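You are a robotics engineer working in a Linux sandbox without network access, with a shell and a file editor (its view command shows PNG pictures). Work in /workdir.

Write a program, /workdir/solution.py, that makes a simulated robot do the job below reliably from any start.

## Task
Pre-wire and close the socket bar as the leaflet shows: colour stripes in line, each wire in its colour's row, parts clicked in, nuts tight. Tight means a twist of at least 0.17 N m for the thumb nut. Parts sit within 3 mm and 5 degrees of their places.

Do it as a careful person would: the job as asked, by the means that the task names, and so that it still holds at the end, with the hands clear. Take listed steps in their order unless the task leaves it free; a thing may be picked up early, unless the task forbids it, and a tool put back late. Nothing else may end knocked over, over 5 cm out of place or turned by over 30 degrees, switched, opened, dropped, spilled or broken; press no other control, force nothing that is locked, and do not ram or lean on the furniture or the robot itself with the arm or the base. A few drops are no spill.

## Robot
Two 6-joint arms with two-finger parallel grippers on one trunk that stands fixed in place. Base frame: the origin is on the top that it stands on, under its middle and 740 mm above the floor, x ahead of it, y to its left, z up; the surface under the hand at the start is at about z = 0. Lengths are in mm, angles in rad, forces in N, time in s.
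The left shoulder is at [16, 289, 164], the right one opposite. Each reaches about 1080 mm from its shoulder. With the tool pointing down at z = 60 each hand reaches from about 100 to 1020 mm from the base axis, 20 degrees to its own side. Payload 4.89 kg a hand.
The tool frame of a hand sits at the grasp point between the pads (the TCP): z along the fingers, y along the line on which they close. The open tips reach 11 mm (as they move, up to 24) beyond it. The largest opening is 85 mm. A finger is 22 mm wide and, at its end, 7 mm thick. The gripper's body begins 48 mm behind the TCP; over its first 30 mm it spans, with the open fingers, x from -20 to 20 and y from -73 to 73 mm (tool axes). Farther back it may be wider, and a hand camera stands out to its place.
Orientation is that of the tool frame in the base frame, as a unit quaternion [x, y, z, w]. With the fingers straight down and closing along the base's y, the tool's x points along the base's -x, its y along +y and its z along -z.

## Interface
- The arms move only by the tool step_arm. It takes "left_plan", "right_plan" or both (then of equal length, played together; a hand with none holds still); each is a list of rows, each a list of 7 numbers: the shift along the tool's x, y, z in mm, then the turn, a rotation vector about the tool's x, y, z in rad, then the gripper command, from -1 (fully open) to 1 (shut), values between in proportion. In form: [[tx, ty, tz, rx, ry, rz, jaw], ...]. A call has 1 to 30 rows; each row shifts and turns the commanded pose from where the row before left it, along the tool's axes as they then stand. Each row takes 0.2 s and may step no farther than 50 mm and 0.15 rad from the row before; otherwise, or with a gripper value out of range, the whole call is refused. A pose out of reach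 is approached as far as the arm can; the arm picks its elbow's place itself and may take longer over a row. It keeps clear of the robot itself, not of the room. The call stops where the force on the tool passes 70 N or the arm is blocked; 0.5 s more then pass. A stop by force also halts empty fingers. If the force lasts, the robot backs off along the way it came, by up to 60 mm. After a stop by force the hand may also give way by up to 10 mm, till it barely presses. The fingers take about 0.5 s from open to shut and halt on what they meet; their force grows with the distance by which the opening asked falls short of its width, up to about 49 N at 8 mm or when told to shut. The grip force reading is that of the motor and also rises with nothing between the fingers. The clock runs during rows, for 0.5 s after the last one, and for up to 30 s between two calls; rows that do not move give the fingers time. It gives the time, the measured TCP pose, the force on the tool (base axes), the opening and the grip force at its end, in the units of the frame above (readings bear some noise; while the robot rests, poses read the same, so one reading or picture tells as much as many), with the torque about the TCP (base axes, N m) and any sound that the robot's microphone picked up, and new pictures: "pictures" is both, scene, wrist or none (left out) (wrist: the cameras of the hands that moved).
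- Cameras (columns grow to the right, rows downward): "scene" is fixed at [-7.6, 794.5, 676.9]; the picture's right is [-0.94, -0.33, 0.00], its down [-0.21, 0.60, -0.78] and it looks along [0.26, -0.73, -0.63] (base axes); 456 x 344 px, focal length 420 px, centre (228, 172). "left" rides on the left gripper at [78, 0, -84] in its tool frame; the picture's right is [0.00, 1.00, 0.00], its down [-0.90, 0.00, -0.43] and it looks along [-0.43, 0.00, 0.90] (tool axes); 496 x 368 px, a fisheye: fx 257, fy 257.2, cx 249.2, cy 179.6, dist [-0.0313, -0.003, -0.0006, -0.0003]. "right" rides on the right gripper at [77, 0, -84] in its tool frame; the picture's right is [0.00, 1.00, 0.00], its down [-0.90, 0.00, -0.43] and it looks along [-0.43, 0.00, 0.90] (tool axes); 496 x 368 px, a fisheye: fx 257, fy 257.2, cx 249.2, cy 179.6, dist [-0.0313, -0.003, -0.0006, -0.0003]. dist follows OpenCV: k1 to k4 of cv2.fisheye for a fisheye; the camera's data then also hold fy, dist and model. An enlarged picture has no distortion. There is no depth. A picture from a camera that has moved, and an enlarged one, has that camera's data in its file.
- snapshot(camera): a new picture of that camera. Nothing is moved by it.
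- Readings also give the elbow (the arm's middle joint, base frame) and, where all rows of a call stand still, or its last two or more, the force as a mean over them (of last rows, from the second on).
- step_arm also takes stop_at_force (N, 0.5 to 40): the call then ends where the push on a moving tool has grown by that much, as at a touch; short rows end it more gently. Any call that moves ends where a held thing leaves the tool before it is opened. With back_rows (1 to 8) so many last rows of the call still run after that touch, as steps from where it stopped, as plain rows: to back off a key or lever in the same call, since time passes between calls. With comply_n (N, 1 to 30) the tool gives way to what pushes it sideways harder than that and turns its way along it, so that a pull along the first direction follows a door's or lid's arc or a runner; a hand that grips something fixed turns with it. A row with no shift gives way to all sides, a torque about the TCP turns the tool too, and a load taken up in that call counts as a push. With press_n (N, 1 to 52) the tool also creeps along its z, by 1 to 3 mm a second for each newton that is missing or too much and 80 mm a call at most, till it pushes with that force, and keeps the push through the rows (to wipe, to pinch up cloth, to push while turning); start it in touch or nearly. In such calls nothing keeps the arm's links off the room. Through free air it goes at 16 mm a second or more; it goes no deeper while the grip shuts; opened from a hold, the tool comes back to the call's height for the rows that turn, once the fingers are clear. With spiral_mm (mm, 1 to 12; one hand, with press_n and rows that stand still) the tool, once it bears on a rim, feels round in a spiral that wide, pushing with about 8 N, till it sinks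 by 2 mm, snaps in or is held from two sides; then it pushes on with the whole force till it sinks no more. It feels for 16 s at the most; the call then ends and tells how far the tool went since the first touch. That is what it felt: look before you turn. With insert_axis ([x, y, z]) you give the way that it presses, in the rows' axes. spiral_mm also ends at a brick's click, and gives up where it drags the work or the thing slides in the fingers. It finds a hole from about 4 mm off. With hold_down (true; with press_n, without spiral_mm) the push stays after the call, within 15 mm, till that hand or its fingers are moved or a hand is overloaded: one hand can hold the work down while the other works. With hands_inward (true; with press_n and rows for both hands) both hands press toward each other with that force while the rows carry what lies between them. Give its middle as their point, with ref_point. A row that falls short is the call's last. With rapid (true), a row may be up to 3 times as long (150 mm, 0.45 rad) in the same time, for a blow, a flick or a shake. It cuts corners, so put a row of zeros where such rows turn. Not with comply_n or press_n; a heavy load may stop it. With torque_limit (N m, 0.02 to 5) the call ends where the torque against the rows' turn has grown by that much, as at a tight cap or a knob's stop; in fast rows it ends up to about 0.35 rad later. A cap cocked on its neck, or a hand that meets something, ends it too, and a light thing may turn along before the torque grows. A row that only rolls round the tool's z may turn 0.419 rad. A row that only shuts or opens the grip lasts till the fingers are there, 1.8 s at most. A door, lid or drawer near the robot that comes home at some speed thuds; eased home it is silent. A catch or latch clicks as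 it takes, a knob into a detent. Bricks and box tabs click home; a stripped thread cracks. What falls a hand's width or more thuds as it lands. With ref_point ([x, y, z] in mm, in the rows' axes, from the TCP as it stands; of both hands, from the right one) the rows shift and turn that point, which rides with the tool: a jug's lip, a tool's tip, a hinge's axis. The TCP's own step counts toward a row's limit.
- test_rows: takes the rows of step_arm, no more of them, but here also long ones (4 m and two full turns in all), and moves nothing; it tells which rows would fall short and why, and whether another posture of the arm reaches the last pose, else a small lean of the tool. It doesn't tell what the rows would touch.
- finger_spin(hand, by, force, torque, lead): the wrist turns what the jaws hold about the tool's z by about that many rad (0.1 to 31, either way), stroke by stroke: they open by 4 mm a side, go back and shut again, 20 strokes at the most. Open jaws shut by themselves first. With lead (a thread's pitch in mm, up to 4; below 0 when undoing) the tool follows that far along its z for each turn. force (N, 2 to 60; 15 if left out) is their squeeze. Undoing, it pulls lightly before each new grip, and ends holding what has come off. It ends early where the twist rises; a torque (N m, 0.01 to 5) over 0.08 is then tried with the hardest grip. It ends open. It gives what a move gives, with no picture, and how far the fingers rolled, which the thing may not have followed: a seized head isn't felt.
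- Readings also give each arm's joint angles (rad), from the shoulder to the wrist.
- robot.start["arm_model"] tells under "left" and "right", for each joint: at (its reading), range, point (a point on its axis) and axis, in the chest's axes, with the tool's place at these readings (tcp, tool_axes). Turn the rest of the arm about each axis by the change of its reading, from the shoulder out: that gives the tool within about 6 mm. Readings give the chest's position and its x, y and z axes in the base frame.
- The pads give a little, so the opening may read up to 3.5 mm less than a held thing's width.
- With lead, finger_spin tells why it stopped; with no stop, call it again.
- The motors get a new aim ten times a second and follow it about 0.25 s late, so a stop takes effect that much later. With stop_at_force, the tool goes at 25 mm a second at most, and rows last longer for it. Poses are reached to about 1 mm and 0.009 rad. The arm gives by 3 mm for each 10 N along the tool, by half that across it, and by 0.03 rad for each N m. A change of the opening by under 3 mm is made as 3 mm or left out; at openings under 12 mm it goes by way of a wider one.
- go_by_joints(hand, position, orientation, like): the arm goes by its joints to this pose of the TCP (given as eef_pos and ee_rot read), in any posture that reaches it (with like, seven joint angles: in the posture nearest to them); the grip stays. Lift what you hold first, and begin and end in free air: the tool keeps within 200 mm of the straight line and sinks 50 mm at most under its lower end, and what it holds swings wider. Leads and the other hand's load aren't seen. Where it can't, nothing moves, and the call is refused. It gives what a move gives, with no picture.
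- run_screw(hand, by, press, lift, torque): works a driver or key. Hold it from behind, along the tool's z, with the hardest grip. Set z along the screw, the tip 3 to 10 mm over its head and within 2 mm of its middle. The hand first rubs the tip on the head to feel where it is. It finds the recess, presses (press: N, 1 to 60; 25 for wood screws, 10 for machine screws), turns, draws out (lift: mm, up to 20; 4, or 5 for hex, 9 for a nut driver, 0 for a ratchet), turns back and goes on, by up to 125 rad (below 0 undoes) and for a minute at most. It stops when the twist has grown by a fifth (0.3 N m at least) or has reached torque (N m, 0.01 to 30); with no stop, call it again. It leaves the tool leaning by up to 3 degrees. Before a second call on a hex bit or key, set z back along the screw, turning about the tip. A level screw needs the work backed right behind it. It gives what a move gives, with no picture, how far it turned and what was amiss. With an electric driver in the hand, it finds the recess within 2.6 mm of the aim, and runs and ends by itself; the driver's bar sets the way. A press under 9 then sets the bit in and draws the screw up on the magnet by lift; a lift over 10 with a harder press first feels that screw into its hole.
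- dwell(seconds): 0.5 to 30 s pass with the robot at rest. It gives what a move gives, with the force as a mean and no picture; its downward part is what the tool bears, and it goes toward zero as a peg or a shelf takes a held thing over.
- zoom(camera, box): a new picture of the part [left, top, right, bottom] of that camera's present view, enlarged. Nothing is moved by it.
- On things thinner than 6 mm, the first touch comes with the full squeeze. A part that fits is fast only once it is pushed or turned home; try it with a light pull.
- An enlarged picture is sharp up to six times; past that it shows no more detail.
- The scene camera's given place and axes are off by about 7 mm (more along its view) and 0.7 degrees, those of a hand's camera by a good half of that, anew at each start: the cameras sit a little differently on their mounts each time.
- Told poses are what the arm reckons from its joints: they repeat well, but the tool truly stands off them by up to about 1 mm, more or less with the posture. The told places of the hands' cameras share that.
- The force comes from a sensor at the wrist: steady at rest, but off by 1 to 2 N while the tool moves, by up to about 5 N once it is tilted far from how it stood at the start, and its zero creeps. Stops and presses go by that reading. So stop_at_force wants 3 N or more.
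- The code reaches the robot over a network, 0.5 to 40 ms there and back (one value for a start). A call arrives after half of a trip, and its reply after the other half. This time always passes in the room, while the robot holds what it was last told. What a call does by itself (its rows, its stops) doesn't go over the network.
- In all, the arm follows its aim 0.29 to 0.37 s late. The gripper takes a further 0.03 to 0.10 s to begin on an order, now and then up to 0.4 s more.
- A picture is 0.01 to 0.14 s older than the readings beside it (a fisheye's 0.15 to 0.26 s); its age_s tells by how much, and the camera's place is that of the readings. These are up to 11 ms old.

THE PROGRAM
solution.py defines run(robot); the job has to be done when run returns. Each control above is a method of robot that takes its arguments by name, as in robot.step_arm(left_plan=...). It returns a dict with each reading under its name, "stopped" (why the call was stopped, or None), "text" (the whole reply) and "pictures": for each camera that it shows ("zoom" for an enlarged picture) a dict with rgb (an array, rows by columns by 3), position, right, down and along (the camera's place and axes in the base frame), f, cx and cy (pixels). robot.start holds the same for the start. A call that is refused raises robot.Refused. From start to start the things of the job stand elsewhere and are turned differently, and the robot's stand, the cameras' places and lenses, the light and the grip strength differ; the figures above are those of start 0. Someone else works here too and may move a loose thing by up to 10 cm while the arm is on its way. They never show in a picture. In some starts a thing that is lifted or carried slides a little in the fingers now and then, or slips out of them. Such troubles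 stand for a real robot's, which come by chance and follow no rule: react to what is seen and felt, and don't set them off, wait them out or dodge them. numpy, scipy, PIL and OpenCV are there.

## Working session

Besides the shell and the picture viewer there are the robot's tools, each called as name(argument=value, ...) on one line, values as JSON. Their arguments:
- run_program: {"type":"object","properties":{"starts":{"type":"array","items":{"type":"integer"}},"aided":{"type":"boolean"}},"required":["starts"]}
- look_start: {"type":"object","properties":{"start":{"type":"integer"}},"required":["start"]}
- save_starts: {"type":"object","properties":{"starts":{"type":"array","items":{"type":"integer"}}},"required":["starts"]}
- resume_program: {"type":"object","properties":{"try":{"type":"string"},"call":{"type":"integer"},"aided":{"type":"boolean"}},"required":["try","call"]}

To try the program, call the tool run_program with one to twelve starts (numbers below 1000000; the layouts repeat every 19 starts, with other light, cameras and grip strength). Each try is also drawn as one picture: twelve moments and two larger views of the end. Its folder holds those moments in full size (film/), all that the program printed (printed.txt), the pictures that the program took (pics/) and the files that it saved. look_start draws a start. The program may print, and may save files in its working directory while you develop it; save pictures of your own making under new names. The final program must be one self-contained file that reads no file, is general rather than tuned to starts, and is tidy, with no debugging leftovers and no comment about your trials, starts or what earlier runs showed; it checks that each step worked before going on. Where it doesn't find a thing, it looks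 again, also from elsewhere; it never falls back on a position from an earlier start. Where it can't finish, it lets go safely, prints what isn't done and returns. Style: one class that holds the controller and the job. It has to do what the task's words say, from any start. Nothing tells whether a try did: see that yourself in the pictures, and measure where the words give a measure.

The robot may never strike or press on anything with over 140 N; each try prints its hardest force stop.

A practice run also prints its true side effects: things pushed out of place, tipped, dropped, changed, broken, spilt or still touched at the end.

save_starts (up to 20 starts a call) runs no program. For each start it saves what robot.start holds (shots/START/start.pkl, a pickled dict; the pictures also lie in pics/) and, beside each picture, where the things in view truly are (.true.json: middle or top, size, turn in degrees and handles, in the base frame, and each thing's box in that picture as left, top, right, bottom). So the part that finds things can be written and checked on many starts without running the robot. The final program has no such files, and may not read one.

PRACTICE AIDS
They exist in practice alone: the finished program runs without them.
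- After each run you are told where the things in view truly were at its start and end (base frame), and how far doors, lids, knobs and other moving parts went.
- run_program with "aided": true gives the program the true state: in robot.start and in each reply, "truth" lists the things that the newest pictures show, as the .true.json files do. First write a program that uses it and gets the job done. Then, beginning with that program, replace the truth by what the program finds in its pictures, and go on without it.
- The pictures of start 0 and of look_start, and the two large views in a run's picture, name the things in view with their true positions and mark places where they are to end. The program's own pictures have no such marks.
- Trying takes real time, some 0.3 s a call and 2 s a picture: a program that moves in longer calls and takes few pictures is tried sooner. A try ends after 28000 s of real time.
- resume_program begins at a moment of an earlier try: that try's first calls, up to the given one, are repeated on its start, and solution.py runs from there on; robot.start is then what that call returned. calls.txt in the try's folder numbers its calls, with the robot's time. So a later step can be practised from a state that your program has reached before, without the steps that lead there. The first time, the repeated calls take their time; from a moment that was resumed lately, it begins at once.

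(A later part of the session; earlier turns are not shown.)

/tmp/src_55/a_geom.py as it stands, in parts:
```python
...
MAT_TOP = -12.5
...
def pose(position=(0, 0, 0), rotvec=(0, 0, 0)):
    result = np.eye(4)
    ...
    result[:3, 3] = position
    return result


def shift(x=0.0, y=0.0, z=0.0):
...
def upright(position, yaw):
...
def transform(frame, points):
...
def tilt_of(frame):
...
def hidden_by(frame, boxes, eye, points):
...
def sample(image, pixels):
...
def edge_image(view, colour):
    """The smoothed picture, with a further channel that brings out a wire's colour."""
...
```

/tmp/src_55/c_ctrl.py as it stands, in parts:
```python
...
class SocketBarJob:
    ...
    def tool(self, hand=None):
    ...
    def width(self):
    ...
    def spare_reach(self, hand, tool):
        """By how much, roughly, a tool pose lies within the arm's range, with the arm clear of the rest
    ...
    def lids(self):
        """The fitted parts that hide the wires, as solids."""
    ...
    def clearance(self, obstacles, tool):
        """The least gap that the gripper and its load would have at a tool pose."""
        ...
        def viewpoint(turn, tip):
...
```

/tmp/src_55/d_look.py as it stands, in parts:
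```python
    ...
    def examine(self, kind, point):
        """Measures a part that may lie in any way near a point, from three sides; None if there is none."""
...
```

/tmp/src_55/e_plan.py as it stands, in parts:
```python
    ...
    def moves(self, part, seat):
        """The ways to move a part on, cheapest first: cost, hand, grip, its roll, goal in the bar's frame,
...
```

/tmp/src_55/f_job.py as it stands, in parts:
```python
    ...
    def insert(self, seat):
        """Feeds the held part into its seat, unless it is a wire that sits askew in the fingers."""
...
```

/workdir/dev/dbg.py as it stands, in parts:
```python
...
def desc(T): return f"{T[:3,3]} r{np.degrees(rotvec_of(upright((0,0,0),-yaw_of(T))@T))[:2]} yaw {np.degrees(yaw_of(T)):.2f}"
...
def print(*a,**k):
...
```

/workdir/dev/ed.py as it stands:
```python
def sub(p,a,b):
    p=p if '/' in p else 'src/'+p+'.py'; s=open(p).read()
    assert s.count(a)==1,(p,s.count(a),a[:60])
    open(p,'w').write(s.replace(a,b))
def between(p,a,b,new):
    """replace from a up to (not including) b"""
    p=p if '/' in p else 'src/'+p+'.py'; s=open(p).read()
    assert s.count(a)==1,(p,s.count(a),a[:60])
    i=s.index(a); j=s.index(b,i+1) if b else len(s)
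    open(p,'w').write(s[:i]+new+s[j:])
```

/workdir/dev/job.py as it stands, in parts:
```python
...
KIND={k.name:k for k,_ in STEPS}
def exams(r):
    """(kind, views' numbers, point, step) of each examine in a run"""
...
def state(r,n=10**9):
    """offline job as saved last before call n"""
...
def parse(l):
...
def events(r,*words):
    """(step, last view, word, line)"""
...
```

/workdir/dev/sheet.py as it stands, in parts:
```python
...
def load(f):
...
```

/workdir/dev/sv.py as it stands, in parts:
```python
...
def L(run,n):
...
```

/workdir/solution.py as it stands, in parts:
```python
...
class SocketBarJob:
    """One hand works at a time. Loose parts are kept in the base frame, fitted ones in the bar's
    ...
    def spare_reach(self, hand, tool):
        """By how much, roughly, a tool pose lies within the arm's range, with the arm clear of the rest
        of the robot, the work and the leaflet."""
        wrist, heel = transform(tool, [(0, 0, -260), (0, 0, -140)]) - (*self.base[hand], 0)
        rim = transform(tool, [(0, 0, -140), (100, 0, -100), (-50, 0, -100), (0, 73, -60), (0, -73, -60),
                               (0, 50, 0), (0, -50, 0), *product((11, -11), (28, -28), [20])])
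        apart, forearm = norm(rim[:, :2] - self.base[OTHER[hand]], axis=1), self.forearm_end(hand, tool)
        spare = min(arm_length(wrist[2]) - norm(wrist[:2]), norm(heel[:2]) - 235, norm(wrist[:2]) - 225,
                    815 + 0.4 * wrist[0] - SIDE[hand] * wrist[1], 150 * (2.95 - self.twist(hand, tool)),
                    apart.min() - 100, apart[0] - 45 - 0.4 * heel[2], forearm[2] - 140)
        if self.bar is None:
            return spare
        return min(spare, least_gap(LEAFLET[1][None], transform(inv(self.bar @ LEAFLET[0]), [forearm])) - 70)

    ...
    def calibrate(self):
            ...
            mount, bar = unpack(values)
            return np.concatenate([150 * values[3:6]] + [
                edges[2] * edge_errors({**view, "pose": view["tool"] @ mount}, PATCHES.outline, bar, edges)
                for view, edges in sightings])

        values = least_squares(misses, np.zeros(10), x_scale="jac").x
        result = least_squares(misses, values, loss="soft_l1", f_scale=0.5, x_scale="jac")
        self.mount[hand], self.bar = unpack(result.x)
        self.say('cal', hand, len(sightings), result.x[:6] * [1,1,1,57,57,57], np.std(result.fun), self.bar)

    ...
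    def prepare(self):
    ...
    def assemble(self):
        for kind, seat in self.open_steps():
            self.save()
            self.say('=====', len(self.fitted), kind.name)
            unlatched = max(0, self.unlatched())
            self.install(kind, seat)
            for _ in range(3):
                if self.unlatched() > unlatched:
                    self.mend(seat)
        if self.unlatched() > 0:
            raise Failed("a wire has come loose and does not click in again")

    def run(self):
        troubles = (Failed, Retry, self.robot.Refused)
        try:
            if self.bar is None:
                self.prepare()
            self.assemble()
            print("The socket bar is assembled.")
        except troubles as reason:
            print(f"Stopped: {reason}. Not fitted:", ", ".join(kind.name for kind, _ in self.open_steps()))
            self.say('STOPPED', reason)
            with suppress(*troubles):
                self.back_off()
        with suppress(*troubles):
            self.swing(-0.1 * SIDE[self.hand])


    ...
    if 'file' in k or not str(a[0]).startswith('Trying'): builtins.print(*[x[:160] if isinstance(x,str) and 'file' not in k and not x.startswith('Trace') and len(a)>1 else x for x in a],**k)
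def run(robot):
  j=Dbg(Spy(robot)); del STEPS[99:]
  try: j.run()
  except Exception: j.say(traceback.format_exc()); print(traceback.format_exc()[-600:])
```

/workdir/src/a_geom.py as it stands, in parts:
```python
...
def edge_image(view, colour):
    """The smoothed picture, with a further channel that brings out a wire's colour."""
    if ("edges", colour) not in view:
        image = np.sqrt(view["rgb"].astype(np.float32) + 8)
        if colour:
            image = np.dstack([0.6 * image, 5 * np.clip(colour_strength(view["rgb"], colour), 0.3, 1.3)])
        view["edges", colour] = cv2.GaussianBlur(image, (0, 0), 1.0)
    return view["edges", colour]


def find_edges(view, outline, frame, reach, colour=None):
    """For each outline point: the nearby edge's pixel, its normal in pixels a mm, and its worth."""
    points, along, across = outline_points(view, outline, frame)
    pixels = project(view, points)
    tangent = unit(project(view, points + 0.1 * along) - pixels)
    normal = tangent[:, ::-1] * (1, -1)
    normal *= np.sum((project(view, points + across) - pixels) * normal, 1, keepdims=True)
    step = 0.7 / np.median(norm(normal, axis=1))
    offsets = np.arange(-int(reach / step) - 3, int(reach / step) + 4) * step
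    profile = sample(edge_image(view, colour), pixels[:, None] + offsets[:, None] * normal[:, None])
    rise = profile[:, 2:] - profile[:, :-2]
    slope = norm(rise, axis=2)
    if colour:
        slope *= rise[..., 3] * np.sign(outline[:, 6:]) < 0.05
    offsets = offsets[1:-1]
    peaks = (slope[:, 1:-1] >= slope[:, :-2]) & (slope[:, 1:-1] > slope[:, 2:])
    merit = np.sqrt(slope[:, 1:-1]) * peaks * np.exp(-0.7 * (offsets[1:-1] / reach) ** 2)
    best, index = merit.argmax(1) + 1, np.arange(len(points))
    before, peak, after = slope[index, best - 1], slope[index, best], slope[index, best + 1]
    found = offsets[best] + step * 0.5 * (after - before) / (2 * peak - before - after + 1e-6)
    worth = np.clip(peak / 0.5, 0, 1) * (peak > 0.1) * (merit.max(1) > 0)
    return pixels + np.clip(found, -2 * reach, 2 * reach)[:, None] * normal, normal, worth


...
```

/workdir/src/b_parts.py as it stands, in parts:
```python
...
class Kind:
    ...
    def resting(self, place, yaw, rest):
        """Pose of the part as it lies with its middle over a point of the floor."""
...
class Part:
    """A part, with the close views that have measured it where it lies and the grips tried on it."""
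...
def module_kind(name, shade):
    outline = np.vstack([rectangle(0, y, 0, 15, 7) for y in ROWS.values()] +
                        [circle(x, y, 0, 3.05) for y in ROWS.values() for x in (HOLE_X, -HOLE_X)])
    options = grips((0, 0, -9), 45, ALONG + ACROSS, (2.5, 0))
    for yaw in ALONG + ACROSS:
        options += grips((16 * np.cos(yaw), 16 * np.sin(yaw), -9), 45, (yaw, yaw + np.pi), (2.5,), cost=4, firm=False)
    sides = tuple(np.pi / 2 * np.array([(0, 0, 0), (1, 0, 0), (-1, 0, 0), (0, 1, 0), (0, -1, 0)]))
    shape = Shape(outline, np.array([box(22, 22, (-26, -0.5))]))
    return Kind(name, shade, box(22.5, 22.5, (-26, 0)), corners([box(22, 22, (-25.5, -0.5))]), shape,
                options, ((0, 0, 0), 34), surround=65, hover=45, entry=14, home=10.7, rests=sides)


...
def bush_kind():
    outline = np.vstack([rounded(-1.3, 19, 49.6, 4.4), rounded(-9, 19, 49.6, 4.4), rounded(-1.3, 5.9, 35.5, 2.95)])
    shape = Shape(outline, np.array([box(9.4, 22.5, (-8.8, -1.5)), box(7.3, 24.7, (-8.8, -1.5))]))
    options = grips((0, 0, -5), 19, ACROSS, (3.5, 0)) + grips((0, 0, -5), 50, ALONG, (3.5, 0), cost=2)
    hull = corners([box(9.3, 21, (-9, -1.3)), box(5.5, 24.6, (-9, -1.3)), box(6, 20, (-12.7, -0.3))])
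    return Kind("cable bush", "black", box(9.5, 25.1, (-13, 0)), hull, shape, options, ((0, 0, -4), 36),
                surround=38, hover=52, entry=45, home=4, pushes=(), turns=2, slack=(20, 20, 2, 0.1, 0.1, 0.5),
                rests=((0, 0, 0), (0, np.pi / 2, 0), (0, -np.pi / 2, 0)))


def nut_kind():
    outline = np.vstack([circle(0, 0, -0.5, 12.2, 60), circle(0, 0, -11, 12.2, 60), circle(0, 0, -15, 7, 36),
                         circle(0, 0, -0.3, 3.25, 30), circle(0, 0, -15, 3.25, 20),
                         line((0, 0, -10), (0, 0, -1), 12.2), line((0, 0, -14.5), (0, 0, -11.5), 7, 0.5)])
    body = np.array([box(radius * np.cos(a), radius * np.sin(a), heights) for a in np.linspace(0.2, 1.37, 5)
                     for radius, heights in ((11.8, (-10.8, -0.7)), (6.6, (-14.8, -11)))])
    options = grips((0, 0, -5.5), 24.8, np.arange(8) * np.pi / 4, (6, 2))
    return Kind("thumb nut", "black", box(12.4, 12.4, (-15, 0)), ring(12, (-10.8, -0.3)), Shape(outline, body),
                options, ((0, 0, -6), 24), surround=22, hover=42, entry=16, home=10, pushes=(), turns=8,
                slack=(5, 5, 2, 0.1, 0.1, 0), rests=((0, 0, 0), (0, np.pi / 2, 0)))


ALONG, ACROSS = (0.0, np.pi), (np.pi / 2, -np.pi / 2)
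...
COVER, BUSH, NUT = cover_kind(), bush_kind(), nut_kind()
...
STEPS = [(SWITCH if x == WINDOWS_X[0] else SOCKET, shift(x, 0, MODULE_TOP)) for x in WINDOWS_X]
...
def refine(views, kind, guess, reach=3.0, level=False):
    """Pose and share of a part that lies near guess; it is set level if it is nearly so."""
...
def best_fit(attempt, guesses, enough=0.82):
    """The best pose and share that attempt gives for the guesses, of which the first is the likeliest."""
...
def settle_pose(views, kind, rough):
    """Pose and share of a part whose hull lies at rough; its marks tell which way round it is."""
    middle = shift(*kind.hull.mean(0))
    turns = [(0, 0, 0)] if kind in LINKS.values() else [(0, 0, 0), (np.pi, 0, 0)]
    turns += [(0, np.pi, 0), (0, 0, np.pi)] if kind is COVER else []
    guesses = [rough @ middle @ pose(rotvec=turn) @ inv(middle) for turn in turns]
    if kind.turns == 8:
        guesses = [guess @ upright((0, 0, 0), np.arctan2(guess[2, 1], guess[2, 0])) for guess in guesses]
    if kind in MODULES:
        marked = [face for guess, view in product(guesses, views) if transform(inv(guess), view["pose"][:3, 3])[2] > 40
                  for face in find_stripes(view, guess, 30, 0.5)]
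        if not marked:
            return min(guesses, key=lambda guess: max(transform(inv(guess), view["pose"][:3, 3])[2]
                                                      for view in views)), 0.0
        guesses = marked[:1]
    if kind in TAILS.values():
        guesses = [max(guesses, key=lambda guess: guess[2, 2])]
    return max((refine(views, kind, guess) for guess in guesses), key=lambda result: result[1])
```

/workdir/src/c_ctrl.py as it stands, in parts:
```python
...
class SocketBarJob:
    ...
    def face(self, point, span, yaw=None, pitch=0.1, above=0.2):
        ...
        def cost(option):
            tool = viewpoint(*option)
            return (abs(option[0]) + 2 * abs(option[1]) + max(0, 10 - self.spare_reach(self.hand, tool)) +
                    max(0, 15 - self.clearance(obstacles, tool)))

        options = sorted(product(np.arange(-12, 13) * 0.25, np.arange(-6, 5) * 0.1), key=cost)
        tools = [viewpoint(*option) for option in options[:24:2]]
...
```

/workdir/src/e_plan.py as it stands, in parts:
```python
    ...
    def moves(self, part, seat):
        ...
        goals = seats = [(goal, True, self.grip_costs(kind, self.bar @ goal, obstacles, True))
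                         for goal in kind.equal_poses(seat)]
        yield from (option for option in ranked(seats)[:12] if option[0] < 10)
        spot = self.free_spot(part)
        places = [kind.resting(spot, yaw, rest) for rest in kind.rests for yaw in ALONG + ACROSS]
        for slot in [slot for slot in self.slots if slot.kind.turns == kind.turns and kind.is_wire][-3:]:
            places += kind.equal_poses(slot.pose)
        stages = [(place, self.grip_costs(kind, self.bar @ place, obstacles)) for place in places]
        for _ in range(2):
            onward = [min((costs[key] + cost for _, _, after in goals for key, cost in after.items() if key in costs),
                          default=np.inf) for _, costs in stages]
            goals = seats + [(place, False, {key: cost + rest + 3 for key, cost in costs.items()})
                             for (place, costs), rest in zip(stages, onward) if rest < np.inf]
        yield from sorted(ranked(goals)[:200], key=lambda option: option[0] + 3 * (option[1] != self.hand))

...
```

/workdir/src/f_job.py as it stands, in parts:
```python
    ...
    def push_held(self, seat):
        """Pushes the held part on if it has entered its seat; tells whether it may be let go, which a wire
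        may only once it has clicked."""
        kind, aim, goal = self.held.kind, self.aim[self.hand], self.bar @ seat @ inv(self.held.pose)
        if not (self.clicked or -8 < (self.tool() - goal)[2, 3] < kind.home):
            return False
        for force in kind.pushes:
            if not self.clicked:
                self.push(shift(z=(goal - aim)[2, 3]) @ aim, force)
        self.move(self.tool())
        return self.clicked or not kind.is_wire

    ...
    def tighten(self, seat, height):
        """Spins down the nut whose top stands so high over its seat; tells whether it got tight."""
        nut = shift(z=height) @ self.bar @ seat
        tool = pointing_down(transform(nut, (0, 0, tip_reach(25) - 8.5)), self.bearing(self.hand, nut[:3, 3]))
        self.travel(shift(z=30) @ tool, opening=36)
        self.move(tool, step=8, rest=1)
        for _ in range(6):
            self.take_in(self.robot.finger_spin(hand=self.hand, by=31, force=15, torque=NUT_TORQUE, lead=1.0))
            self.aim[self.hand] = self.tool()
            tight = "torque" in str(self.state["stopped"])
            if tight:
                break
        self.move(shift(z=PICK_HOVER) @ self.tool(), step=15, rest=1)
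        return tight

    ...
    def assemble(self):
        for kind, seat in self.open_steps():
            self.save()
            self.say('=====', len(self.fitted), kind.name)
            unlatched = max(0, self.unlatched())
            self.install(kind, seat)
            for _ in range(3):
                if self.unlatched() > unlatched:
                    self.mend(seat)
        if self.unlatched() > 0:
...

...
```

```bash
cd /workdir && PYTHONPATH=dev python3 - <<'EOP'
from ed import *
sub('a_geom','''    """The smoothed picture, with a further channel that brings out a wire's colour."""''','''    """The smoothed picture, with a further channel that brings out a wire's colour, and its grain."""''')
sub('a_geom','''        view["edges", colour] = cv2.GaussianBlur(image, (0, 0), 1.0)
''','''        image = cv2.GaussianBlur(image, (0, 0), 1.0)
        view["edges", colour] = image, np.median(norm(image[:, 2:] - image[:, :-2], axis=2))
''')
sub('a_geom','''    profile = sample(edge_image(view, colour), pixels[:, None] + offsets[:, None] * normal[:, None])
''','''    image, grain = edge_image(view, colour)
    profile = sample(image, pixels[:, None] + offsets[:, None] * normal[:, None])
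''')
sub('a_geom','(peak > 0.1) *','(peak > max(0.1, 2.1 * grain)) *')
EOP
grep -n "edge_image" src/*.py
cat > dev/y.py <<'EOP'
import sys; sys.path.insert(0,'dev')
from job import *
import os
R=[]
for d in sorted(glob.glob('runs/0[45]*')):
    r=f"{int(d[5:8])}.{d.split('start')[1]}"
    if not os.path.exists(d+'/states.pkl'): continue
    for kind,ns,p,step in exams(r):
        R.append((r,kind.name,ns,p,step))
from collections import Counter
print(Counter(x[1] for x in R)); print([(x[0],x[2][-1]) for x in R if x[1] in('thumb nut','cable bush')])
pickle.dump(R,open('/tmp/exams.pkl','wb'))
EOP
python3 dev/y.py
```

```text
src/a_geom.py:311:def edge_image(view, colour):
src/a_geom.py:331:    image, grain = edge_image(view, colour)
Counter({'green link': 111, 'socket module': 85, 'thumb nut': 49, 'red tail': 34, 'switch module': 28, 'red link': 21, 'blue tail': 16, 'cable bush': 4, 'blue link': 4, 'green tail': 4, 'back cover': 3})
[('42.15', 571), ('44.10', 676), ('44.12', 578), ('44.12', 592), ('44.18', 547), ('44.4', 487), ('44.9', 564), ('49.205', 569), ('49.209', 653), ('49.209', 723), ('49.209', 793), ('49.209', 837), ('49.209', 851), ('49.209', 861), ('49.209', 871), ('49.209', 884), ('49.209', 894), ('49.209', 907), ('49.209', 917), ('49.209', 949), ('49.209', 990), ('49.209', 1031), ('49.209', 1072), ('49.209', 1113), ('49.209', 1154), ('49.209', 1195), ('49.209', 1236), ('49.209', 1277), ('50.208', 536), ('50.216', 546), ('50.218', 589), ('50.219', 507), ('55.224', 566), ('55.224', 596), ('55.224', 610), ('55.224', 647), ('55.224', 661), ('55.224', 674), ('55.224', 687), ('55.224', 721), ('55.224', 733), ('55.224', 745), ('55.224', 757), ('55.224', 769), ('55.224', 781), ('55.224', 793), ('55.224', 805), ('55.224', 817), ('55.224', 829), ('55.224', 841), ('55.224',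 853), ('55.232', 575), ('55.232', 631)]
```

```bash
cd /workdir && cat > dev/ex.py <<'EOP'
"""ex.py WORD [RUNPREFIX]: repeat the logged examines offline"""
import sys; sys.path.insert(0,'dev')
from job import *
R=pickle.load(open('/tmp/exams.pkl','rb'))
sel=[x for x in R if re.search(sys.argv[1],x[1]) and re.match(sys.argv[2] if len(sys.argv)>2 else '',x[0])]
stride=int(sys.argv[3]) if len(sys.argv)>3 else 1
for r,name,ns,p,step in sel[::stride]:
    kind=KIND[name]
    try: j=state(r,ns[0]); V=[L(r,n) for n in ns]; j.bar[0]
    except Exception as e: continue
    same=[q for q in j.loose if q.kind is kind]
    near=[q for q in same if norm(q.middle-p)<40]
    for q in near or same[-1:]: j.loose.remove(q)
    j.views_around=lambda *a:V; got=[]; j.say=lambda *a:got.append(a)
    res=j.examine(kind,p); a=got[-1]
    old=[l for s,n,w,l in events(r,'examine') if n==ns[-1]][0]; T=parse(old); o=old.split()
    f=lambda T:f"{transform(T,kind.extent.mean(0)).round(1)} t{np.degrees(tilt_of(T)):.0f}"
    print(r,ns[-1],name[:6],'old',f(T),o[o.index('misfit')+1],o[o.index('share')+1],'| new',f(a[2]),'%.2f %.2f'%(a[4],a[6]),'ok' if res else '--')
EOP
time python3 dev/ex.py 'nut|bush' '(4[24]|49.205|5)'
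```

```text
42.15 571 thumb  old [ 503.6 -344.3   11.1] t42 0.02 0.91 | new [ 503.6 -344.2   11. ] t41 0.02 0.88 ok
44.10 676 thumb  old [ 392.4 -148.    15.8] t0 0.0 0.9 | new [ 392.4 -148.    15.8] t0 0.00 0.88 ok
44.12 578 thumb  old [ 336.4 -221.7   10.9] t83 1.22 0.37 | new [ 336.4 -221.7   10.8] t83 1.22 0.34 --
44.12 592 thumb  old [ 377.2 -267.5   15.6] t0 -0.0 0.96 | new [ 377.2 -267.5   15.6] t0 -0.00 0.96 ok
44.18 547 thumb  old [ 504.9 -278.    10.5] t38 0.03 0.91 | new [ 504.9 -278.    10.4] t38 0.03 0.89 ok
44.4 487 cable  old [363.9 191.5  14.8] t0 0.05 0.91 | new [363.9 191.5  14.8] t0 0.05 0.91 ok
44.9 564 thumb  old [502.2 176.3  11.4] t46 0.16 0.91 | new [502.2 176.3  11.4] t46 0.16 0.88 ok
49.205 569 thumb  old [ 503.1 -345.6   11.4] t41 0.01 0.94 | new [ 503.1 -345.6   11.3] t41 0.01 0.94 ok
50.208 536 thumb  old [ 504.1 -277.     9.8] t37 0.03 0.88 | new [ 504.  -276.9    9.8] t37 0.03 0.89 ok
50.216 546 cable  old [372.8 119.4  14.4] t0 0.02 0.94 | new [372.8 119.4  14.3] t0 0.02 0.94 ok
50.218 589 thumb  old [502.  176.7  12. ] t48 0.14 0.86 | new [502.  176.6  12. ] t48 0.14 0.86 ok
50.219 507 cable  old [362.7 103.3  15.3] t0 0.11 0.76 | new [362.7 103.3  15.3] t0 0.11 0.76 ok
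55.224 566 thumb  old [ 298.6 -187.7   23. ] t82 0.35 0.62 | new [ 300.2 -184.3   23. ] t88 0.35 0.42 --
55.224 596 thumb  old [ 337.2 -133.5    5.6] t74 2.46 0.68 | new [ 337.3 -133.9    5.2] t74 2.46 0.50 --
55.224 610 thumb  old [ 387.8 -185.3   16.2] t0 0.53 0.93 | new [ 387.8 -185.3   16.2] t0 0.53 0.92 ok
55.224 647 thumb  old [ 298.4 -184.3   19.5] t174 0.56 0.71 | new [ 299.9 -183.9   15.5] t24 0.56 0.52 --
55.224 661 thumb  old [ 298.5 -183.7   19.9] t176 0.6 0.7 | new [ 300.2 -183.7   16.1] t25 0.60 0.52 --
55.224 674 thumb  old [ 299.4 -182.1   19.8] t171 0.61 0.7 | new [ 302.  -184.1   19.4] t157 0.61 0.49 --
55.224 687 thumb  old [ 301.3 -183.5   16.7] t23 0.63 0.65 | new [ 300.9 -183.8   16.5] t25 0.63 0.46 --
55.224 721 thumb  old [ 304.1 -187.7   13.9] t167 0.19 0.68 | new [ 302.6 -182.9   11.9] t144 0.19 0.42 --
55.224 733 thumb  old [ 304.4 -187.5   14.1] t168 0.19 0.68 | new [ 302.8 -185.8   10. ] t38 0.19 0.47 --
55.224 745 thumb  old [ 304.5 -187.9   14.1] t167 0.18 0.73 | new [ 303.4 -186.1   10.4] t41 0.18 0.42 --
55.224 757 thumb  old [ 303.  -186.4    9.8] t42 0.18 0.71 | new [ 303.  -186.5    9.8] t43 0.18 0.49 --
55.224 769 thumb  old [ 303.1 -186.     9.4] t40 0.19 0.74 | new [ 303.1 -186.1    9.5] t40 0.19 0.52 ok
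55.224 781 thumb  old [ 303.5 -185.7    9.6] t40 0.18 0.72 | new [ 303.8 -185.8    9.6] t40 0.18 0.48 --
55.224 793 thumb  old [ 304.1 -188.4   14.9] t169 0.19 0.73 | new [ 302.8 -186.1   10.1] t40 0.19 0.47 --
55.224 805 thumb  old [ 302.5 -186.1   10.3] t40 0.19 0.73 | new [ 302.5 -186.    10.3] t39 0.19 0.45 --
55.224 817 thumb  old [ 304.  -187.3   14.4] t170 0.19 0.72 | new [ 302.8 -185.5   10.2] t37 0.19 0.46 --
55.224 829 thumb  old [ 303.  -185.9    9.7] t39 0.17 0.71 | new [ 302.8 -183.5   12.4] t142 0.17 0.43 --
55.224 841 thumb  old [ 303.1 -185.8    9.9] t39 0.18 0.72 | new [ 303.  -185.7    9.9] t37 0.18 0.47 --
55.224 853 thumb  old [ 304.  -188.2   14.9] t170 0.19 0.68 | new [ 302.7 -185.6   10.4] t38 0.19 0.45 --
55.232 575 cable  old [363.9 192.7  15.1] t0 0.02 0.95 | new [363.9 192.7  15.1] t0 0.02 0.92 ok
55.232 631 thumb  old [ 359.8 -210.3   16.6] t0 -0.0 0.95 | new [ 359.8 -210.3   16.5] t0 -0.00 0.94 ok
real	0m24.908s
user	0m25.684s
sys	0m0.756s
```

```bash
cd /workdir && PYTHONPATH=dev python3 - <<'EOP'
from ed import *
sub('b_parts','''    return max((refine(views, kind, guess) for guess in guesses), key=lambda result: result[1])''','''    best = max((refine(views, kind, guess) for guess in guesses), key=lambda result: result[1])
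    nudges = np.random.default_rng(0).normal(size=(60, 2, 3)) * [[4], [0.2]]
    for nudge, guess in product(nudges, guesses if kind in (NUT, BUSH) else ()):
        if best[1] < 0.75:
            best = max(best, refine(views, kind, guess @ pose(*nudge)), key=lambda result: result[1])
    return best''')
EOP
time python3 dev/ex.py 'nut|bush' '(55.224|44.12)'
```

```text
44.12 578 thumb  old [ 336.4 -221.7   10.9] t83 1.22 0.37 | new [ 335.9 -231.    14. ] t83 1.22 0.41 --
44.12 592 thumb  old [ 377.2 -267.5   15.6] t0 -0.0 0.96 | new [ 377.2 -267.5   15.6] t0 -0.00 0.96 ok
55.224 566 thumb  old [ 298.6 -187.7   23. ] t82 0.35 0.62 | new [ 297.4 -188.1   17.4] t91 0.35 0.52 ok
55.224 596 thumb  old [ 337.2 -133.5    5.6] t74 2.46 0.68 | new [ 323.3 -131.8    3.9] t92 2.46 0.55 --
55.224 610 thumb  old [ 387.8 -185.3   16.2] t0 0.53 0.93 | new [ 387.8 -185.3   16.2] t0 0.53 0.92 ok
55.224 647 thumb  old [ 298.4 -184.3   19.5] t174 0.56 0.71 | new [ 299.3 -185.8   19.4] t161 0.56 0.83 --
55.224 661 thumb  old [ 298.5 -183.7   19.9] t176 0.6 0.7 | new [ 299.1 -185.8   19.4] t162 0.60 0.77 --
55.224 674 thumb  old [ 299.4 -182.1   19.8] t171 0.61 0.7 | new [ 299.4 -185.7   19.5] t161 0.61 0.82 --
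55.224 687 thumb  old [ 301.3 -183.5   16.7] t23 0.63 0.65 | new [ 299.4 -185.8   19.5] t162 0.63 0.78 --
55.224 721 thumb  old [ 304.1 -187.7   13.9] t167 0.19 0.68 | new [ 300.2 -184.8   12.7] t20 0.19 0.53 ok
55.224 733 thumb  old [ 304.4 -187.5   14.1] t168 0.19 0.68 | new [ 300.4 -185.    12.9] t18 0.19 0.52 ok
55.224 745 thumb  old [ 304.5 -187.9   14.1] t167 0.18 0.73 | new [ 304.4 -186.3    6.9] t44 0.18 0.48 --
55.224 757 thumb  old [ 303.  -186.4    9.8] t42 0.18 0.71 | new [ 300.3 -185.    13. ] t21 0.18 0.56 ok
55.224 769 thumb  old [ 303.1 -186.     9.4] t40 0.19 0.74 | new [ 300.3 -185.1   12.6] t20 0.19 0.54 ok
55.224 781 thumb  old [ 303.5 -185.7    9.6] t40 0.18 0.72 | new [ 300.4 -184.7   12.9] t19 0.18 0.56 ok
55.224 793 thumb  old [ 304.1 -188.4   14.9] t169 0.19 0.73 | new [ 302.9 -186.9   12.5] t41 0.19 0.51 ok
55.224 805 thumb  old [ 302.5 -186.1   10.3] t40 0.19 0.73 | new [ 300.3 -185.    12.8] t19 0.19 0.52 ok
55.224 817 thumb  old [ 304.  -187.3   14.4] t170 0.19 0.72 | new [ 300.4 -184.8   13.2] t17 0.19 0.54 ok
55.224 829 thumb  old [ 303.  -185.9    9.7] t39 0.17 0.71 | new [ 300.3 -185.    13. ] t20 0.17 0.51 ok
55.224 841 thumb  old [ 303.1 -185.8    9.9] t39 0.18 0.72 | new [ 300.7 -185.1   13. ] t19 0.18 0.53 ok
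55.224 853 thumb  old [ 304.  -188.2   14.9] t170 0.19 0.68 | new [ 299.5 -187.7   12.9] t46 0.19 0.49 --
real	1m7.050s
user	1m6.761s
sys	0m0.491s
```

```bash
cd /workdir && cat > dev/hs.py <<'EOP'
import sys,glob,re,numpy as np
from collections import defaultdict
np.set_printoptions(precision=2,suppress=True,linewidth=170)
D=defaultdict(list)
for run in sys.argv[1:]:
  for f in sorted(glob.glob(f'runs/{int(run):03d}_start*/log.txt')):
    for l in open(f):
        s=l.split()
        if '=====' in l: k=s[-1] if s[-1]!='module' else s[-2]
        if s and s[0] in('held','bar','guide','check'): D[s[0],k].append(float(s[-1]))
for k in sorted(D): v=np.sort(D[k]); print(k,len(v),v[:6],np.median(v))
EOP
python3 dev/hs.py 50 55
```

```text
('bar', 'bush') 24 [0.91 0.92 0.94 0.95 0.95 0.96] 0.98
('bar', 'cover') 25 [0.74 0.76 0.8  0.81 0.81 0.81] 0.84
('bar', 'link') 218 [0.89 0.96 0.98 0.99 0.99 0.99] 1.0
('bar', 'nut') 46 [0.82 0.83 0.86 0.87 0.87 0.87] 0.92
('bar', 'socket') 72 [0. 0. 0. 0. 0. 0.] 0.73
('bar', 'switch') 24 [0. 0. 0. 0. 0. 0.] 0.0
('bar', 'tail') 72 [0.81 0.81 0.82 0.83 0.83 0.83] 0.9
('check', 'cover') 24 [0.82 0.82 0.85 0.9  0.9  0.92] 0.945
('check', 'nut') 45 [0.93 0.93 0.93 0.94 0.94 0.94] 0.96
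('guide', 'bush') 24 [0.   0.   0.7  0.95 0.99 0.99] 1.0
('guide', 'nut') 46 [0.85 0.88 0.88 0.91 0.92 0.92] 0.975
('held', 'bush') 24 [0.89 0.9  0.93 0.94 0.95 0.95] 0.97
('held', 'cover') 26 [0.71 0.76 0.83 0.85 0.88 0.88] 0.92
('held', 'link') 223 [0.62 0.67 0.7  0.71 0.76 0.8 ] 0.98
('held', 'nut') 56 [0.74 0.81 0.84 0.93 0.93 0.94] 0.99
('held', 'socket') 78 [0.39 0.56 0.78 0.88 0.89 0.96] 0.98
('held', 'switch') 26 [0.97 0.97 0.98 0.99 0.99 0.99] 0.99
('held', 'tail') 72 [0.54 0.56 0.6  0.61 0.68 0.72] 0.96
```

```bash
cd /workdir && grep -n -B8 -A3 " bar \[" runs/055_start220/log.txt | sed -n 1,12p | cut -c1-150; grep " bar \[" runs/055_start220/log.txt | head -4 | cut -c1-100; n=$(grep -B8 " bar \[" runs/055_start220/log.txt | head -9 | grep view | awk '{print $2}' | tr '\n' ' '); python3 dev/sv.py 55.220 2 0.8 $n
```

```text
85-#84 143s step r [264.8, 474.4, 77.3] y67.4 t7.2 F[0.2, 0.3, 1.2] o56.0 g0.2  
86-#85 145s step r [264.4, 474.1, 46.5] y67.3 t7.2 F[0.1, 0.2, 0.8] o56.0 g0.2 {'stop_at_force': 10} 
87-#86 147s step r [264.3, 474.1, 46.9] y67.3 t7.4 F[0.3, 0.2, 1.2] o44.8 g50.1  
88-#87 148s step r [264.1, 473.8, 100.6] y67.3 t7.2 F[0.1, 0.7, 0.1] o44.8 g50.4  
89-#88 152s step r [249.7, 147.8, 91.5] y89.7 t7.4 F[0.5, 0.1, 0.4] o44.8 g50.7  
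90-   view 89
91-#90 155s step r [350.3, 148.8, 92.1] y90.1 t7.2 F[0.1, 0.2, 0.4] o44.8 g50.3  
92-   view 91
93:   bar [-0. -0.  0.] r[0. 0.] yaw -0.00 0.0
94-#92 157s step r [300.5, 188.2, 92.6] y90.1 t7.2 F[0.2, 0.5, 0.3] o44.8 g50.4  
95-   view 93
96-   held [ 0.37 -0.82 -0.2 ] r[-0.02 -0.15] yaw 0.08 1.0
   bar [-0. -0.  0.] r[0. 0.] yaw -0.00 0.0
   bar [ 0.89  0.57 -0.11] r[0. 0.] yaw -0.02 1.0
   bar [ 0.  0. -0.] r[0. 0.] yaw -0.00 0.0
   bar [-0.5  -0.82 -0.29] r[0. 0.] yaw 0.00 0.96
```

View /workdir/dev/a.png

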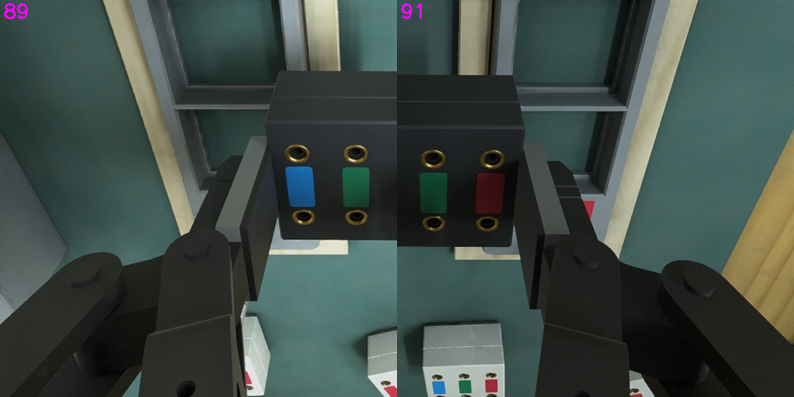

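```bash
cd /workdir && PYTHONPATH=dev python3 - <<'EOP'
from ed import *
between('b_parts','    best = max((refine(views, kind, guess) for guess in guesses)',None,'''    found, share = max((refine(views, kind, guess) for guess in guesses), key=lambda result: result[1])
    if share > 0.75 or kind.is_wire:
        return found, share
    nudges = np.random.default_rng(0).normal(size=(40, 2, 3)) * [[4], [0.2]]
    return best_fit(lambda guess: refine(views, kind, guess),
                    [found] + [guess @ pose(*nudge) for nudge, guess in product(nudges, guesses)], 0.75)
''')
sub('b_parts','hover=42, entry=16, home=10','hover=42, entry=20, home=10')
sub('b_parts','rests=((0, 0, 0), (0, np.pi / 2, 0)))','rests=((0, 0, 0), (0, np.pi / 2, 0), (0, np.pi, 0)))')
sub('b_parts','rests=((0, 0, 0), (0, np.pi / 2, 0), (0, -np.pi / 2, 0)))','rests=((0, 0, 0), (0, np.pi / 2, 0), (0, -np.pi / 2, 0), (0, np.pi, 0)))')
sub('b_parts','(0, 1, 0), (0, -1, 0)]))','(0, 1, 0), (0, -1, 0), (0, 2, 0)]))')
sub('e_plan','for _ in range(2):','for _ in range(3):')
sub('f_job','''        if not (self.clicked or -8 < (self.tool() - goal)[2, 3] < kind.home):
            return False
''','''        *aside, height = (self.tool() - goal)[:3, 3]
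        if not (self.clicked or -8 < height < kind.home and norm(aside) < 5):
            return False
''')
sub('f_job','''            if tight:
                break
''','''            if tight or self.width() < 10:
                break
''')
sub('c_ctrl','''            tool = viewpoint(*option)
            return (abs(option[0]) + 2 * abs(option[1]) + max(0, 10 - self.spare_reach(self.hand, tool)) +
                    max(0, 15 - self.clearance(obstacles, tool)))
''','''            tool = viewpoint(*option)
            hidden = any(hidden_by(*lid, (tool @ self.mount[self.hand])[:3, 3], [point]) for lid in self.lids())
            return (abs(option[0]) + 2 * abs(option[1]) + max(0, 10 - self.spare_reach(self.hand, tool)) +
                    max(0, 15 - self.clearance(obstacles, tool)) + 1.5 * hidden)
''')
EOP
grep -h "  spiral" runs/05*/log.txt runs/049*/log.txt | python3 -c "
import sys,re,numpy as np
A=[]
for l in sys.stdin:
    v=np.array(l[l.index('[')+1:l.index(']')].split(),float); A.append((round(np.hypot(*v[:2]),1),v[2],'True' in l))
print(sorted(A)[-14:])"
cat > dev/y.py <<'EOP'
import sys,time; sys.path.insert(0,'dev')
from job import *
j=state('55.224',640); j.loose=[]
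T=pose((299.7,-185.7,19.7),(np.radians(-158.8),0,0))@shift(z=7.5); T=T@upright((0,0,0),np.arctan2(T[2,1],T[2,0]))
def chain(j,kind,T,seat):
  for i in range(5):
    p=Part(kind,T); t=time.time(); m=next(j.moves(p,seat),None)
    if not m: print('none'); break
    cost,hand,grip,roll,goal,last=m; j.hand=hand
    print(kind.name,round(time.time()-t,1),round(cost,1),hand,desc(goal),last,'lean',np.round([np.pi-tilt_of(T@grip.tool),np.pi-tilt_of(goal@grip.tool)],2))
    if last: break
    T=j.bar@goal
chain(j,NUT,T,STEPS[19][1])
j=state('55.224',490); j.loose=[p for p in j.loose if p.kind is not BUSH]
chain(j,BUSH,j.bar@BUSH.resting((100,-70,MAT_TOP),.4,(0,np.pi,0)),STEPS[17][1])
j=state('55.224',80); j.loose=[p for p in j.loose if p.kind is not SWITCH]
chain(j,SWITCH,j.bar@SWITCH.resting((200,-70,MAT_TOP),.4,(0,np.pi,0)),STEPS[0][1])
EOP
python3 dev/y.py
```

```text
[(np.float64(3.0), np.float64(9.11), False), (np.float64(3.2), np.float64(11.72), False), (np.float64(3.3), np.float64(-1.7), True), (np.float64(3.3), np.float64(0.36), True), (np.float64(3.3), np.float64(0.45), False), (np.float64(3.3), np.float64(0.95), False), (np.float64(3.4), np.float64(10.5), False), (np.float64(3.5), np.float64(3.58), False), (np.float64(3.6), np.float64(-1.27), False), (np.float64(3.6), np.float64(1.21), False), (np.float64(3.6), np.float64(8.84), False), (np.float64(3.7), np.float64(8.12), False), (np.float64(3.7), np.float64(8.91), False), (np.float64(11.2), np.float64(7.89), False)]
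none
none
switch module 5.5 23.4 right [300. -13.  10.] yaw 0.00 tilt 90.00 False lean [0.52 1.05]
switch module 5.0 10.7 right [300.    0.   13.5] yaw 0.00 tilt 0.00 False lean [0.79 0.79]
switch module 1.8 1.2 right [72.   0.  14.4] yaw 0.00 tilt 0.00 True lean [0. 0.]
```

```bash
cd /workdir && PYTHONPATH=dev python3 - <<'EOP'
from ed import *
sub('b_parts','np.arange(8) * np.pi / 4, (6, 2))','np.arange(8) * np.pi / 4, (6, 2, -1.3))')
sub('b_parts','50, ALONG, (3.5, 0), cost=2)','50, ALONG, (3.5, 0, -1.5), cost=2)')
EOP
python3 dev/y.py
```

```text
thumb nut 11.1 35.7 left [ 240.  -100.   -12.5] yaw -90.00 tilt 180.00 False lean [0.37 0.  ]
thumb nut 10.8 28.5 left [ 232.5 -100.    -0.1] yaw 180.00 tilt 90.00 False lean [0.52 1.05]
thumb nut 10.3 14.2 left [ 240.  -100.     2.5] yaw 180.00 tilt 0.00 False lean [0.79 0.79]
thumb nut 7.2 1.2 left [122.   0.  56.] yaw 90.00 tilt 0.00 True lean [0. 0.]
cable bush 3.2 41.0 left [ 240.  -100.   -12.5] yaw 90.00 tilt 180.00 False lean [0. 0.]
cable bush 3.2 36.2 left [ 233.5 -100.    -3. ] yaw 0.00 tilt 90.00 False lean [0.52 1.05]
cable bush 3.0 18.0 left [ 240.  -100.     0.5] yaw 0.00 tilt 0.00 False lean [0.79 0.79]
cable bush 1.0 1.3 left [84.   0.  51.6] yaw 0.00 tilt 0.00 True lean [0. 0.]
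switch module 6.0 23.4 right [300. -13.  10.] yaw 0.00 tilt 90.00 False lean [0.52 1.05]
switch module 5.6 10.7 right [300.    0.   13.5] yaw 0.00 tilt 0.00 False lean [0.79 0.79]
switch module 1.8 1.2 right [72.   0.  14.4] yaw 0.00 tilt 0.00 True lean [0. 0.]
```

```bash
cd /workdir && ./mk res 55.224 638
```

```text
built
```

resume_program(try="055_start224", call=638)

```text
start 224: the program ran to its end; ended at 1645 s after 139 calls; force stops 0; side effects: none; picture: runs/056_start224/film.png
truly, at the start (base frame, mm): back cover middle [440.0, -10.0, 28.0], turned -89.0 degrees; switch module middle [301.0, 209.0, 21.0], turned 165.0 degrees; socket module middle [234.0, 154.0, 21.0], turned 78.0 degrees; socket module middle [221.0, 364.0, 19.0], turned 137.0 degrees; socket module middle [322.0, 400.0, 13.0], turned 131.0 degrees; green link wire middle [280.0, -232.0, 24.0], turned -90.0 degrees; green link wire middle [280.0, -286.0, 24.0], turned -90.0 degrees; green link wire middle [280.0, -340.0, 24.0], turned -90.0 degrees; blue link wire middle [325.0, -232.0, 24.0], turned -90.0 degrees; blue link wire middle [325.0, -286.0, 24.0], turned -90.0 degrees; blue link wire middle [325.0, -340.0, 24.0], turned -90.0 degrees; red link wire middle [235.0, -232.0, 24.0], turned -90.0 degrees; red link wire middle [235.0, -286.0, 24.0], turned -90.0 degrees; red link wire middle [235.0, -340.0, 24.0], turned -90.0 degrees; red tail wire middle [233.0, -380.0, 45.0], turned -90.0 degrees; green tail wire middle [278.0, -380.0, 45.0], turned -90.0 degrees
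truly, at the end (base frame, mm): back cover middle [300.0, -30.0, 41.0], turned -89.0 degrees; switch module middle [300.0, 43.0, 22.0], turned -89.0 degrees; socket module middle [300.0, -5.0, 22.0], turned -90.0 degrees; blue link wire middle [315.0, -29.0, 41.0], turned -90.0 degrees; blue link wire middle [315.0, 19.0, 41.0], turned -89.0 degrees; green tail wire middle [299.0, 55.0, 63.0], turned -89.0 degrees; cable bush middle [300.0, 54.0, 65.0], turned -89.0 degrees; thumb nut middle [301.0, -151.0, 69.0], turned 43.0 degrees; thumb nut middle [299.0, 93.0, 69.0], turned -92.0 degrees
The socket bar is assembled.
```

```bash
cd /workdir && grep -v '^#\|view' runs/056_start224/log.txt | cut -c1-170 | head -60; cp -r src /tmp/src_56
```

```text
   SAVED at call 638
   ===== 19 thumb nut
   examine thumb nut [ 299.06 -183.6    12.47] r[162.59  -1.19] yaw 168.20 misfit 0.53 share 0.8 from [ 298.59 -187.73   23.02]
   plan thumb nut left last False cost 36.08 w 24.8 lean 0.32 0.0 roll 0 [  0.     0.   -30.46] [ 240.  -100.   -12.5] r[180.   0.] yaw 180.00
   locate thumb nut [ 299.39 -183.06   12.59] r[159.99  -1.1 ] yaw 167.83 0.94 d 0.65 misfit 0.08
   held [-0.13 -0.22 -0.26] r[0.   0.22] yaw -0.00 0.97
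   setdown 2.01
   plan thumb nut left last False cost 27.45 w 24.8 lean 0.52 1.05 roll 0 [-12.48   0.   -27.12] [ 232.5 -100.    -0.1] r[ 0. 90.] yaw 180.00
   examine thumb nut [402.12 210.44   8.38] r[179.91  -0.  ] yaw -23.86 misfit -0.0 share 0.95 from [401.45 210.08  16.58]
   plan thumb nut left last False cost 33.62 w 24.8 lean 0.01 0.0 roll 0 [  0.     0.   -27.16] [ 240.  -100.   -12.5] r[180.   0.] yaw -90.00
   locate thumb nut [402.09 210.51   8.38] r[-179.92   -0.  ] yaw -23.86 0.97 d 0.07 misfit 0.0
   held [ 0.4  -0.59 -0.09] r[-0.05  0.12] yaw -0.00 0.96
   setdown 1.65
   plan thumb nut left last False cost 27.58 w 24.8 lean 0.52 1.05 roll 0 [-12.48   0.   -27.12] [ 232.5 -100.    -0.1] r[ 0. 90.] yaw 180.00
   examine thumb nut [402.43 210.62   8.08] r[-179.97   -0.  ] yaw 13.30 misfit 0.0 share 0.93 from [401.72 209.89  16.22]
   plan thumb nut left last False cost 27.98 w 24.8 lean 0.53 1.05 roll 0 [-12.48   0.   -27.12] [ 232.5 -100.    -0.1] r[ 0. 90.] yaw 180.00
   locate thumb nut [402.36 210.55   8.03] r[-179.91    0.  ] yaw 13.30 0.91 d 0.1 misfit 0.12
   held [ 0.15 -0.57 -0.7 ] r[0.01 0.08] yaw 0.05 0.9
   setdown 1.35
   plan thumb nut left last False cost 14.06 w 24.8 lean 0.78 0.79 roll 0 [-17.65   0.    12.15] [ 240.  -100.     2.5] r[0. 0.] yaw 180.00
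   examine thumb nut [402.28 202.09  20.47] r[  2.32 -89.45] yaw 87.28 misfit 0.03 share 0.84 from [401.68 210.25  20.94]
   plan thumb nut left last False cost 14.1 w 24.8 lean 0.78 0.79 roll 0 [17.65 -0.   12.15] [ 240.  -100.     2.5] r[0. 0.] yaw 0.00
   locate thumb nut [402.3  202.05  20.5 ] r[  1.71 -89.16] yaw 88.43 0.87 d 0.06 misfit 0.07
   held [0.38 0.09 0.06] r[-0.04 -0.03] yaw -0.01 0.95
   setdown 1.86
   plan thumb nut left last True cost 1.1 w 24.8 lean 0.0 0.0 roll 0 [ 0.    0.   12.16] [122.   0.  56.] r[0. 0.] yaw -90.00
   inspect thumb nut [401.88 209.69  24.44] r[0. 0.] yaw 89.85 0.97 d 0.83
   plan thumb nut left last True cost 1.03 w 24.8 lean 0.0 0.0 roll 0 [ 0.    0.   12.16] [122.   0.  56.] r[0. 0.] yaw -90.00
   locate thumb nut [401.94 209.29  23.38] r[0. 0.] yaw 89.85 0.92 d 1.13 misfit 0.02
   bar [-1.61  2.08 -0.25] r[0. 0.] yaw 0.00 0.84
   guide [0.49 0.41 0.  ] r[0. 0.] yaw -0.00 0.79
   held [ 0.27 -0.2  -0.64] r[-0.03 -0.05] yaw -0.00 0.94
   entry [0.2  0.21] [-0.04 -0.3  -0.05]
   lowered 14.79 off [0.4  0.01]
   held [ 0.16  0.32 -0.18] r[-0.01  0.02] yaw 0.01 0.92
   spiral [0.35 1.12 8.79] False [-0.02, 0.03, 0.01]
   released 9.3 clicked False
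   check [ 0.56 -1.    1.51] r[0. 0.] yaw -0.00 0.95
```

```bash
cd /workdir && cat > dev/final.py <<'EOP'
import glob,re,sys,ast
s=''.join(open(f).read() for f in sorted(glob.glob('/workdir/src/[a-y]_*.py')))
s='\n'.join(l for l in s.split('\n') if not re.match(r'\s*(for part in wires: )?self\.(say|save)\(',l))
a='''            if self.bar is None:
                self.prepare()
'''
assert s.count(a)==1
s=s.replace(a,'            self.prepare()\n').rstrip('\n')+'\n\n\ndef run(robot):\n    SocketBarJob(robot).run()\n'
assert 'self.say' not in s and 'self.save' not in s
ast.parse(s)
open(sys.argv[1] if len(sys.argv)>1 else '/workdir/solution.py','w').write(s)
L=s.split('\n'); print(len(L),'lines; long:',[i+1 for i,l in enumerate(L) if len(l)>120])
names=set(re.findall(r'def (\w+)',s))|set(re.findall(r'^([A-Z_]+) =',s,re.M))
print('unused:',[n for n in names if len(re.findall(r'\b'+n+r'\b',s))<2])
EOP
python3 dev/final.py /tmp/final.py; python3 -m pyflakes /tmp/final.py 2>&1 | head; ./mk full
```

```text
1807 lines; long: []
unused: []
python3.13: No module named pyflakes
built
```

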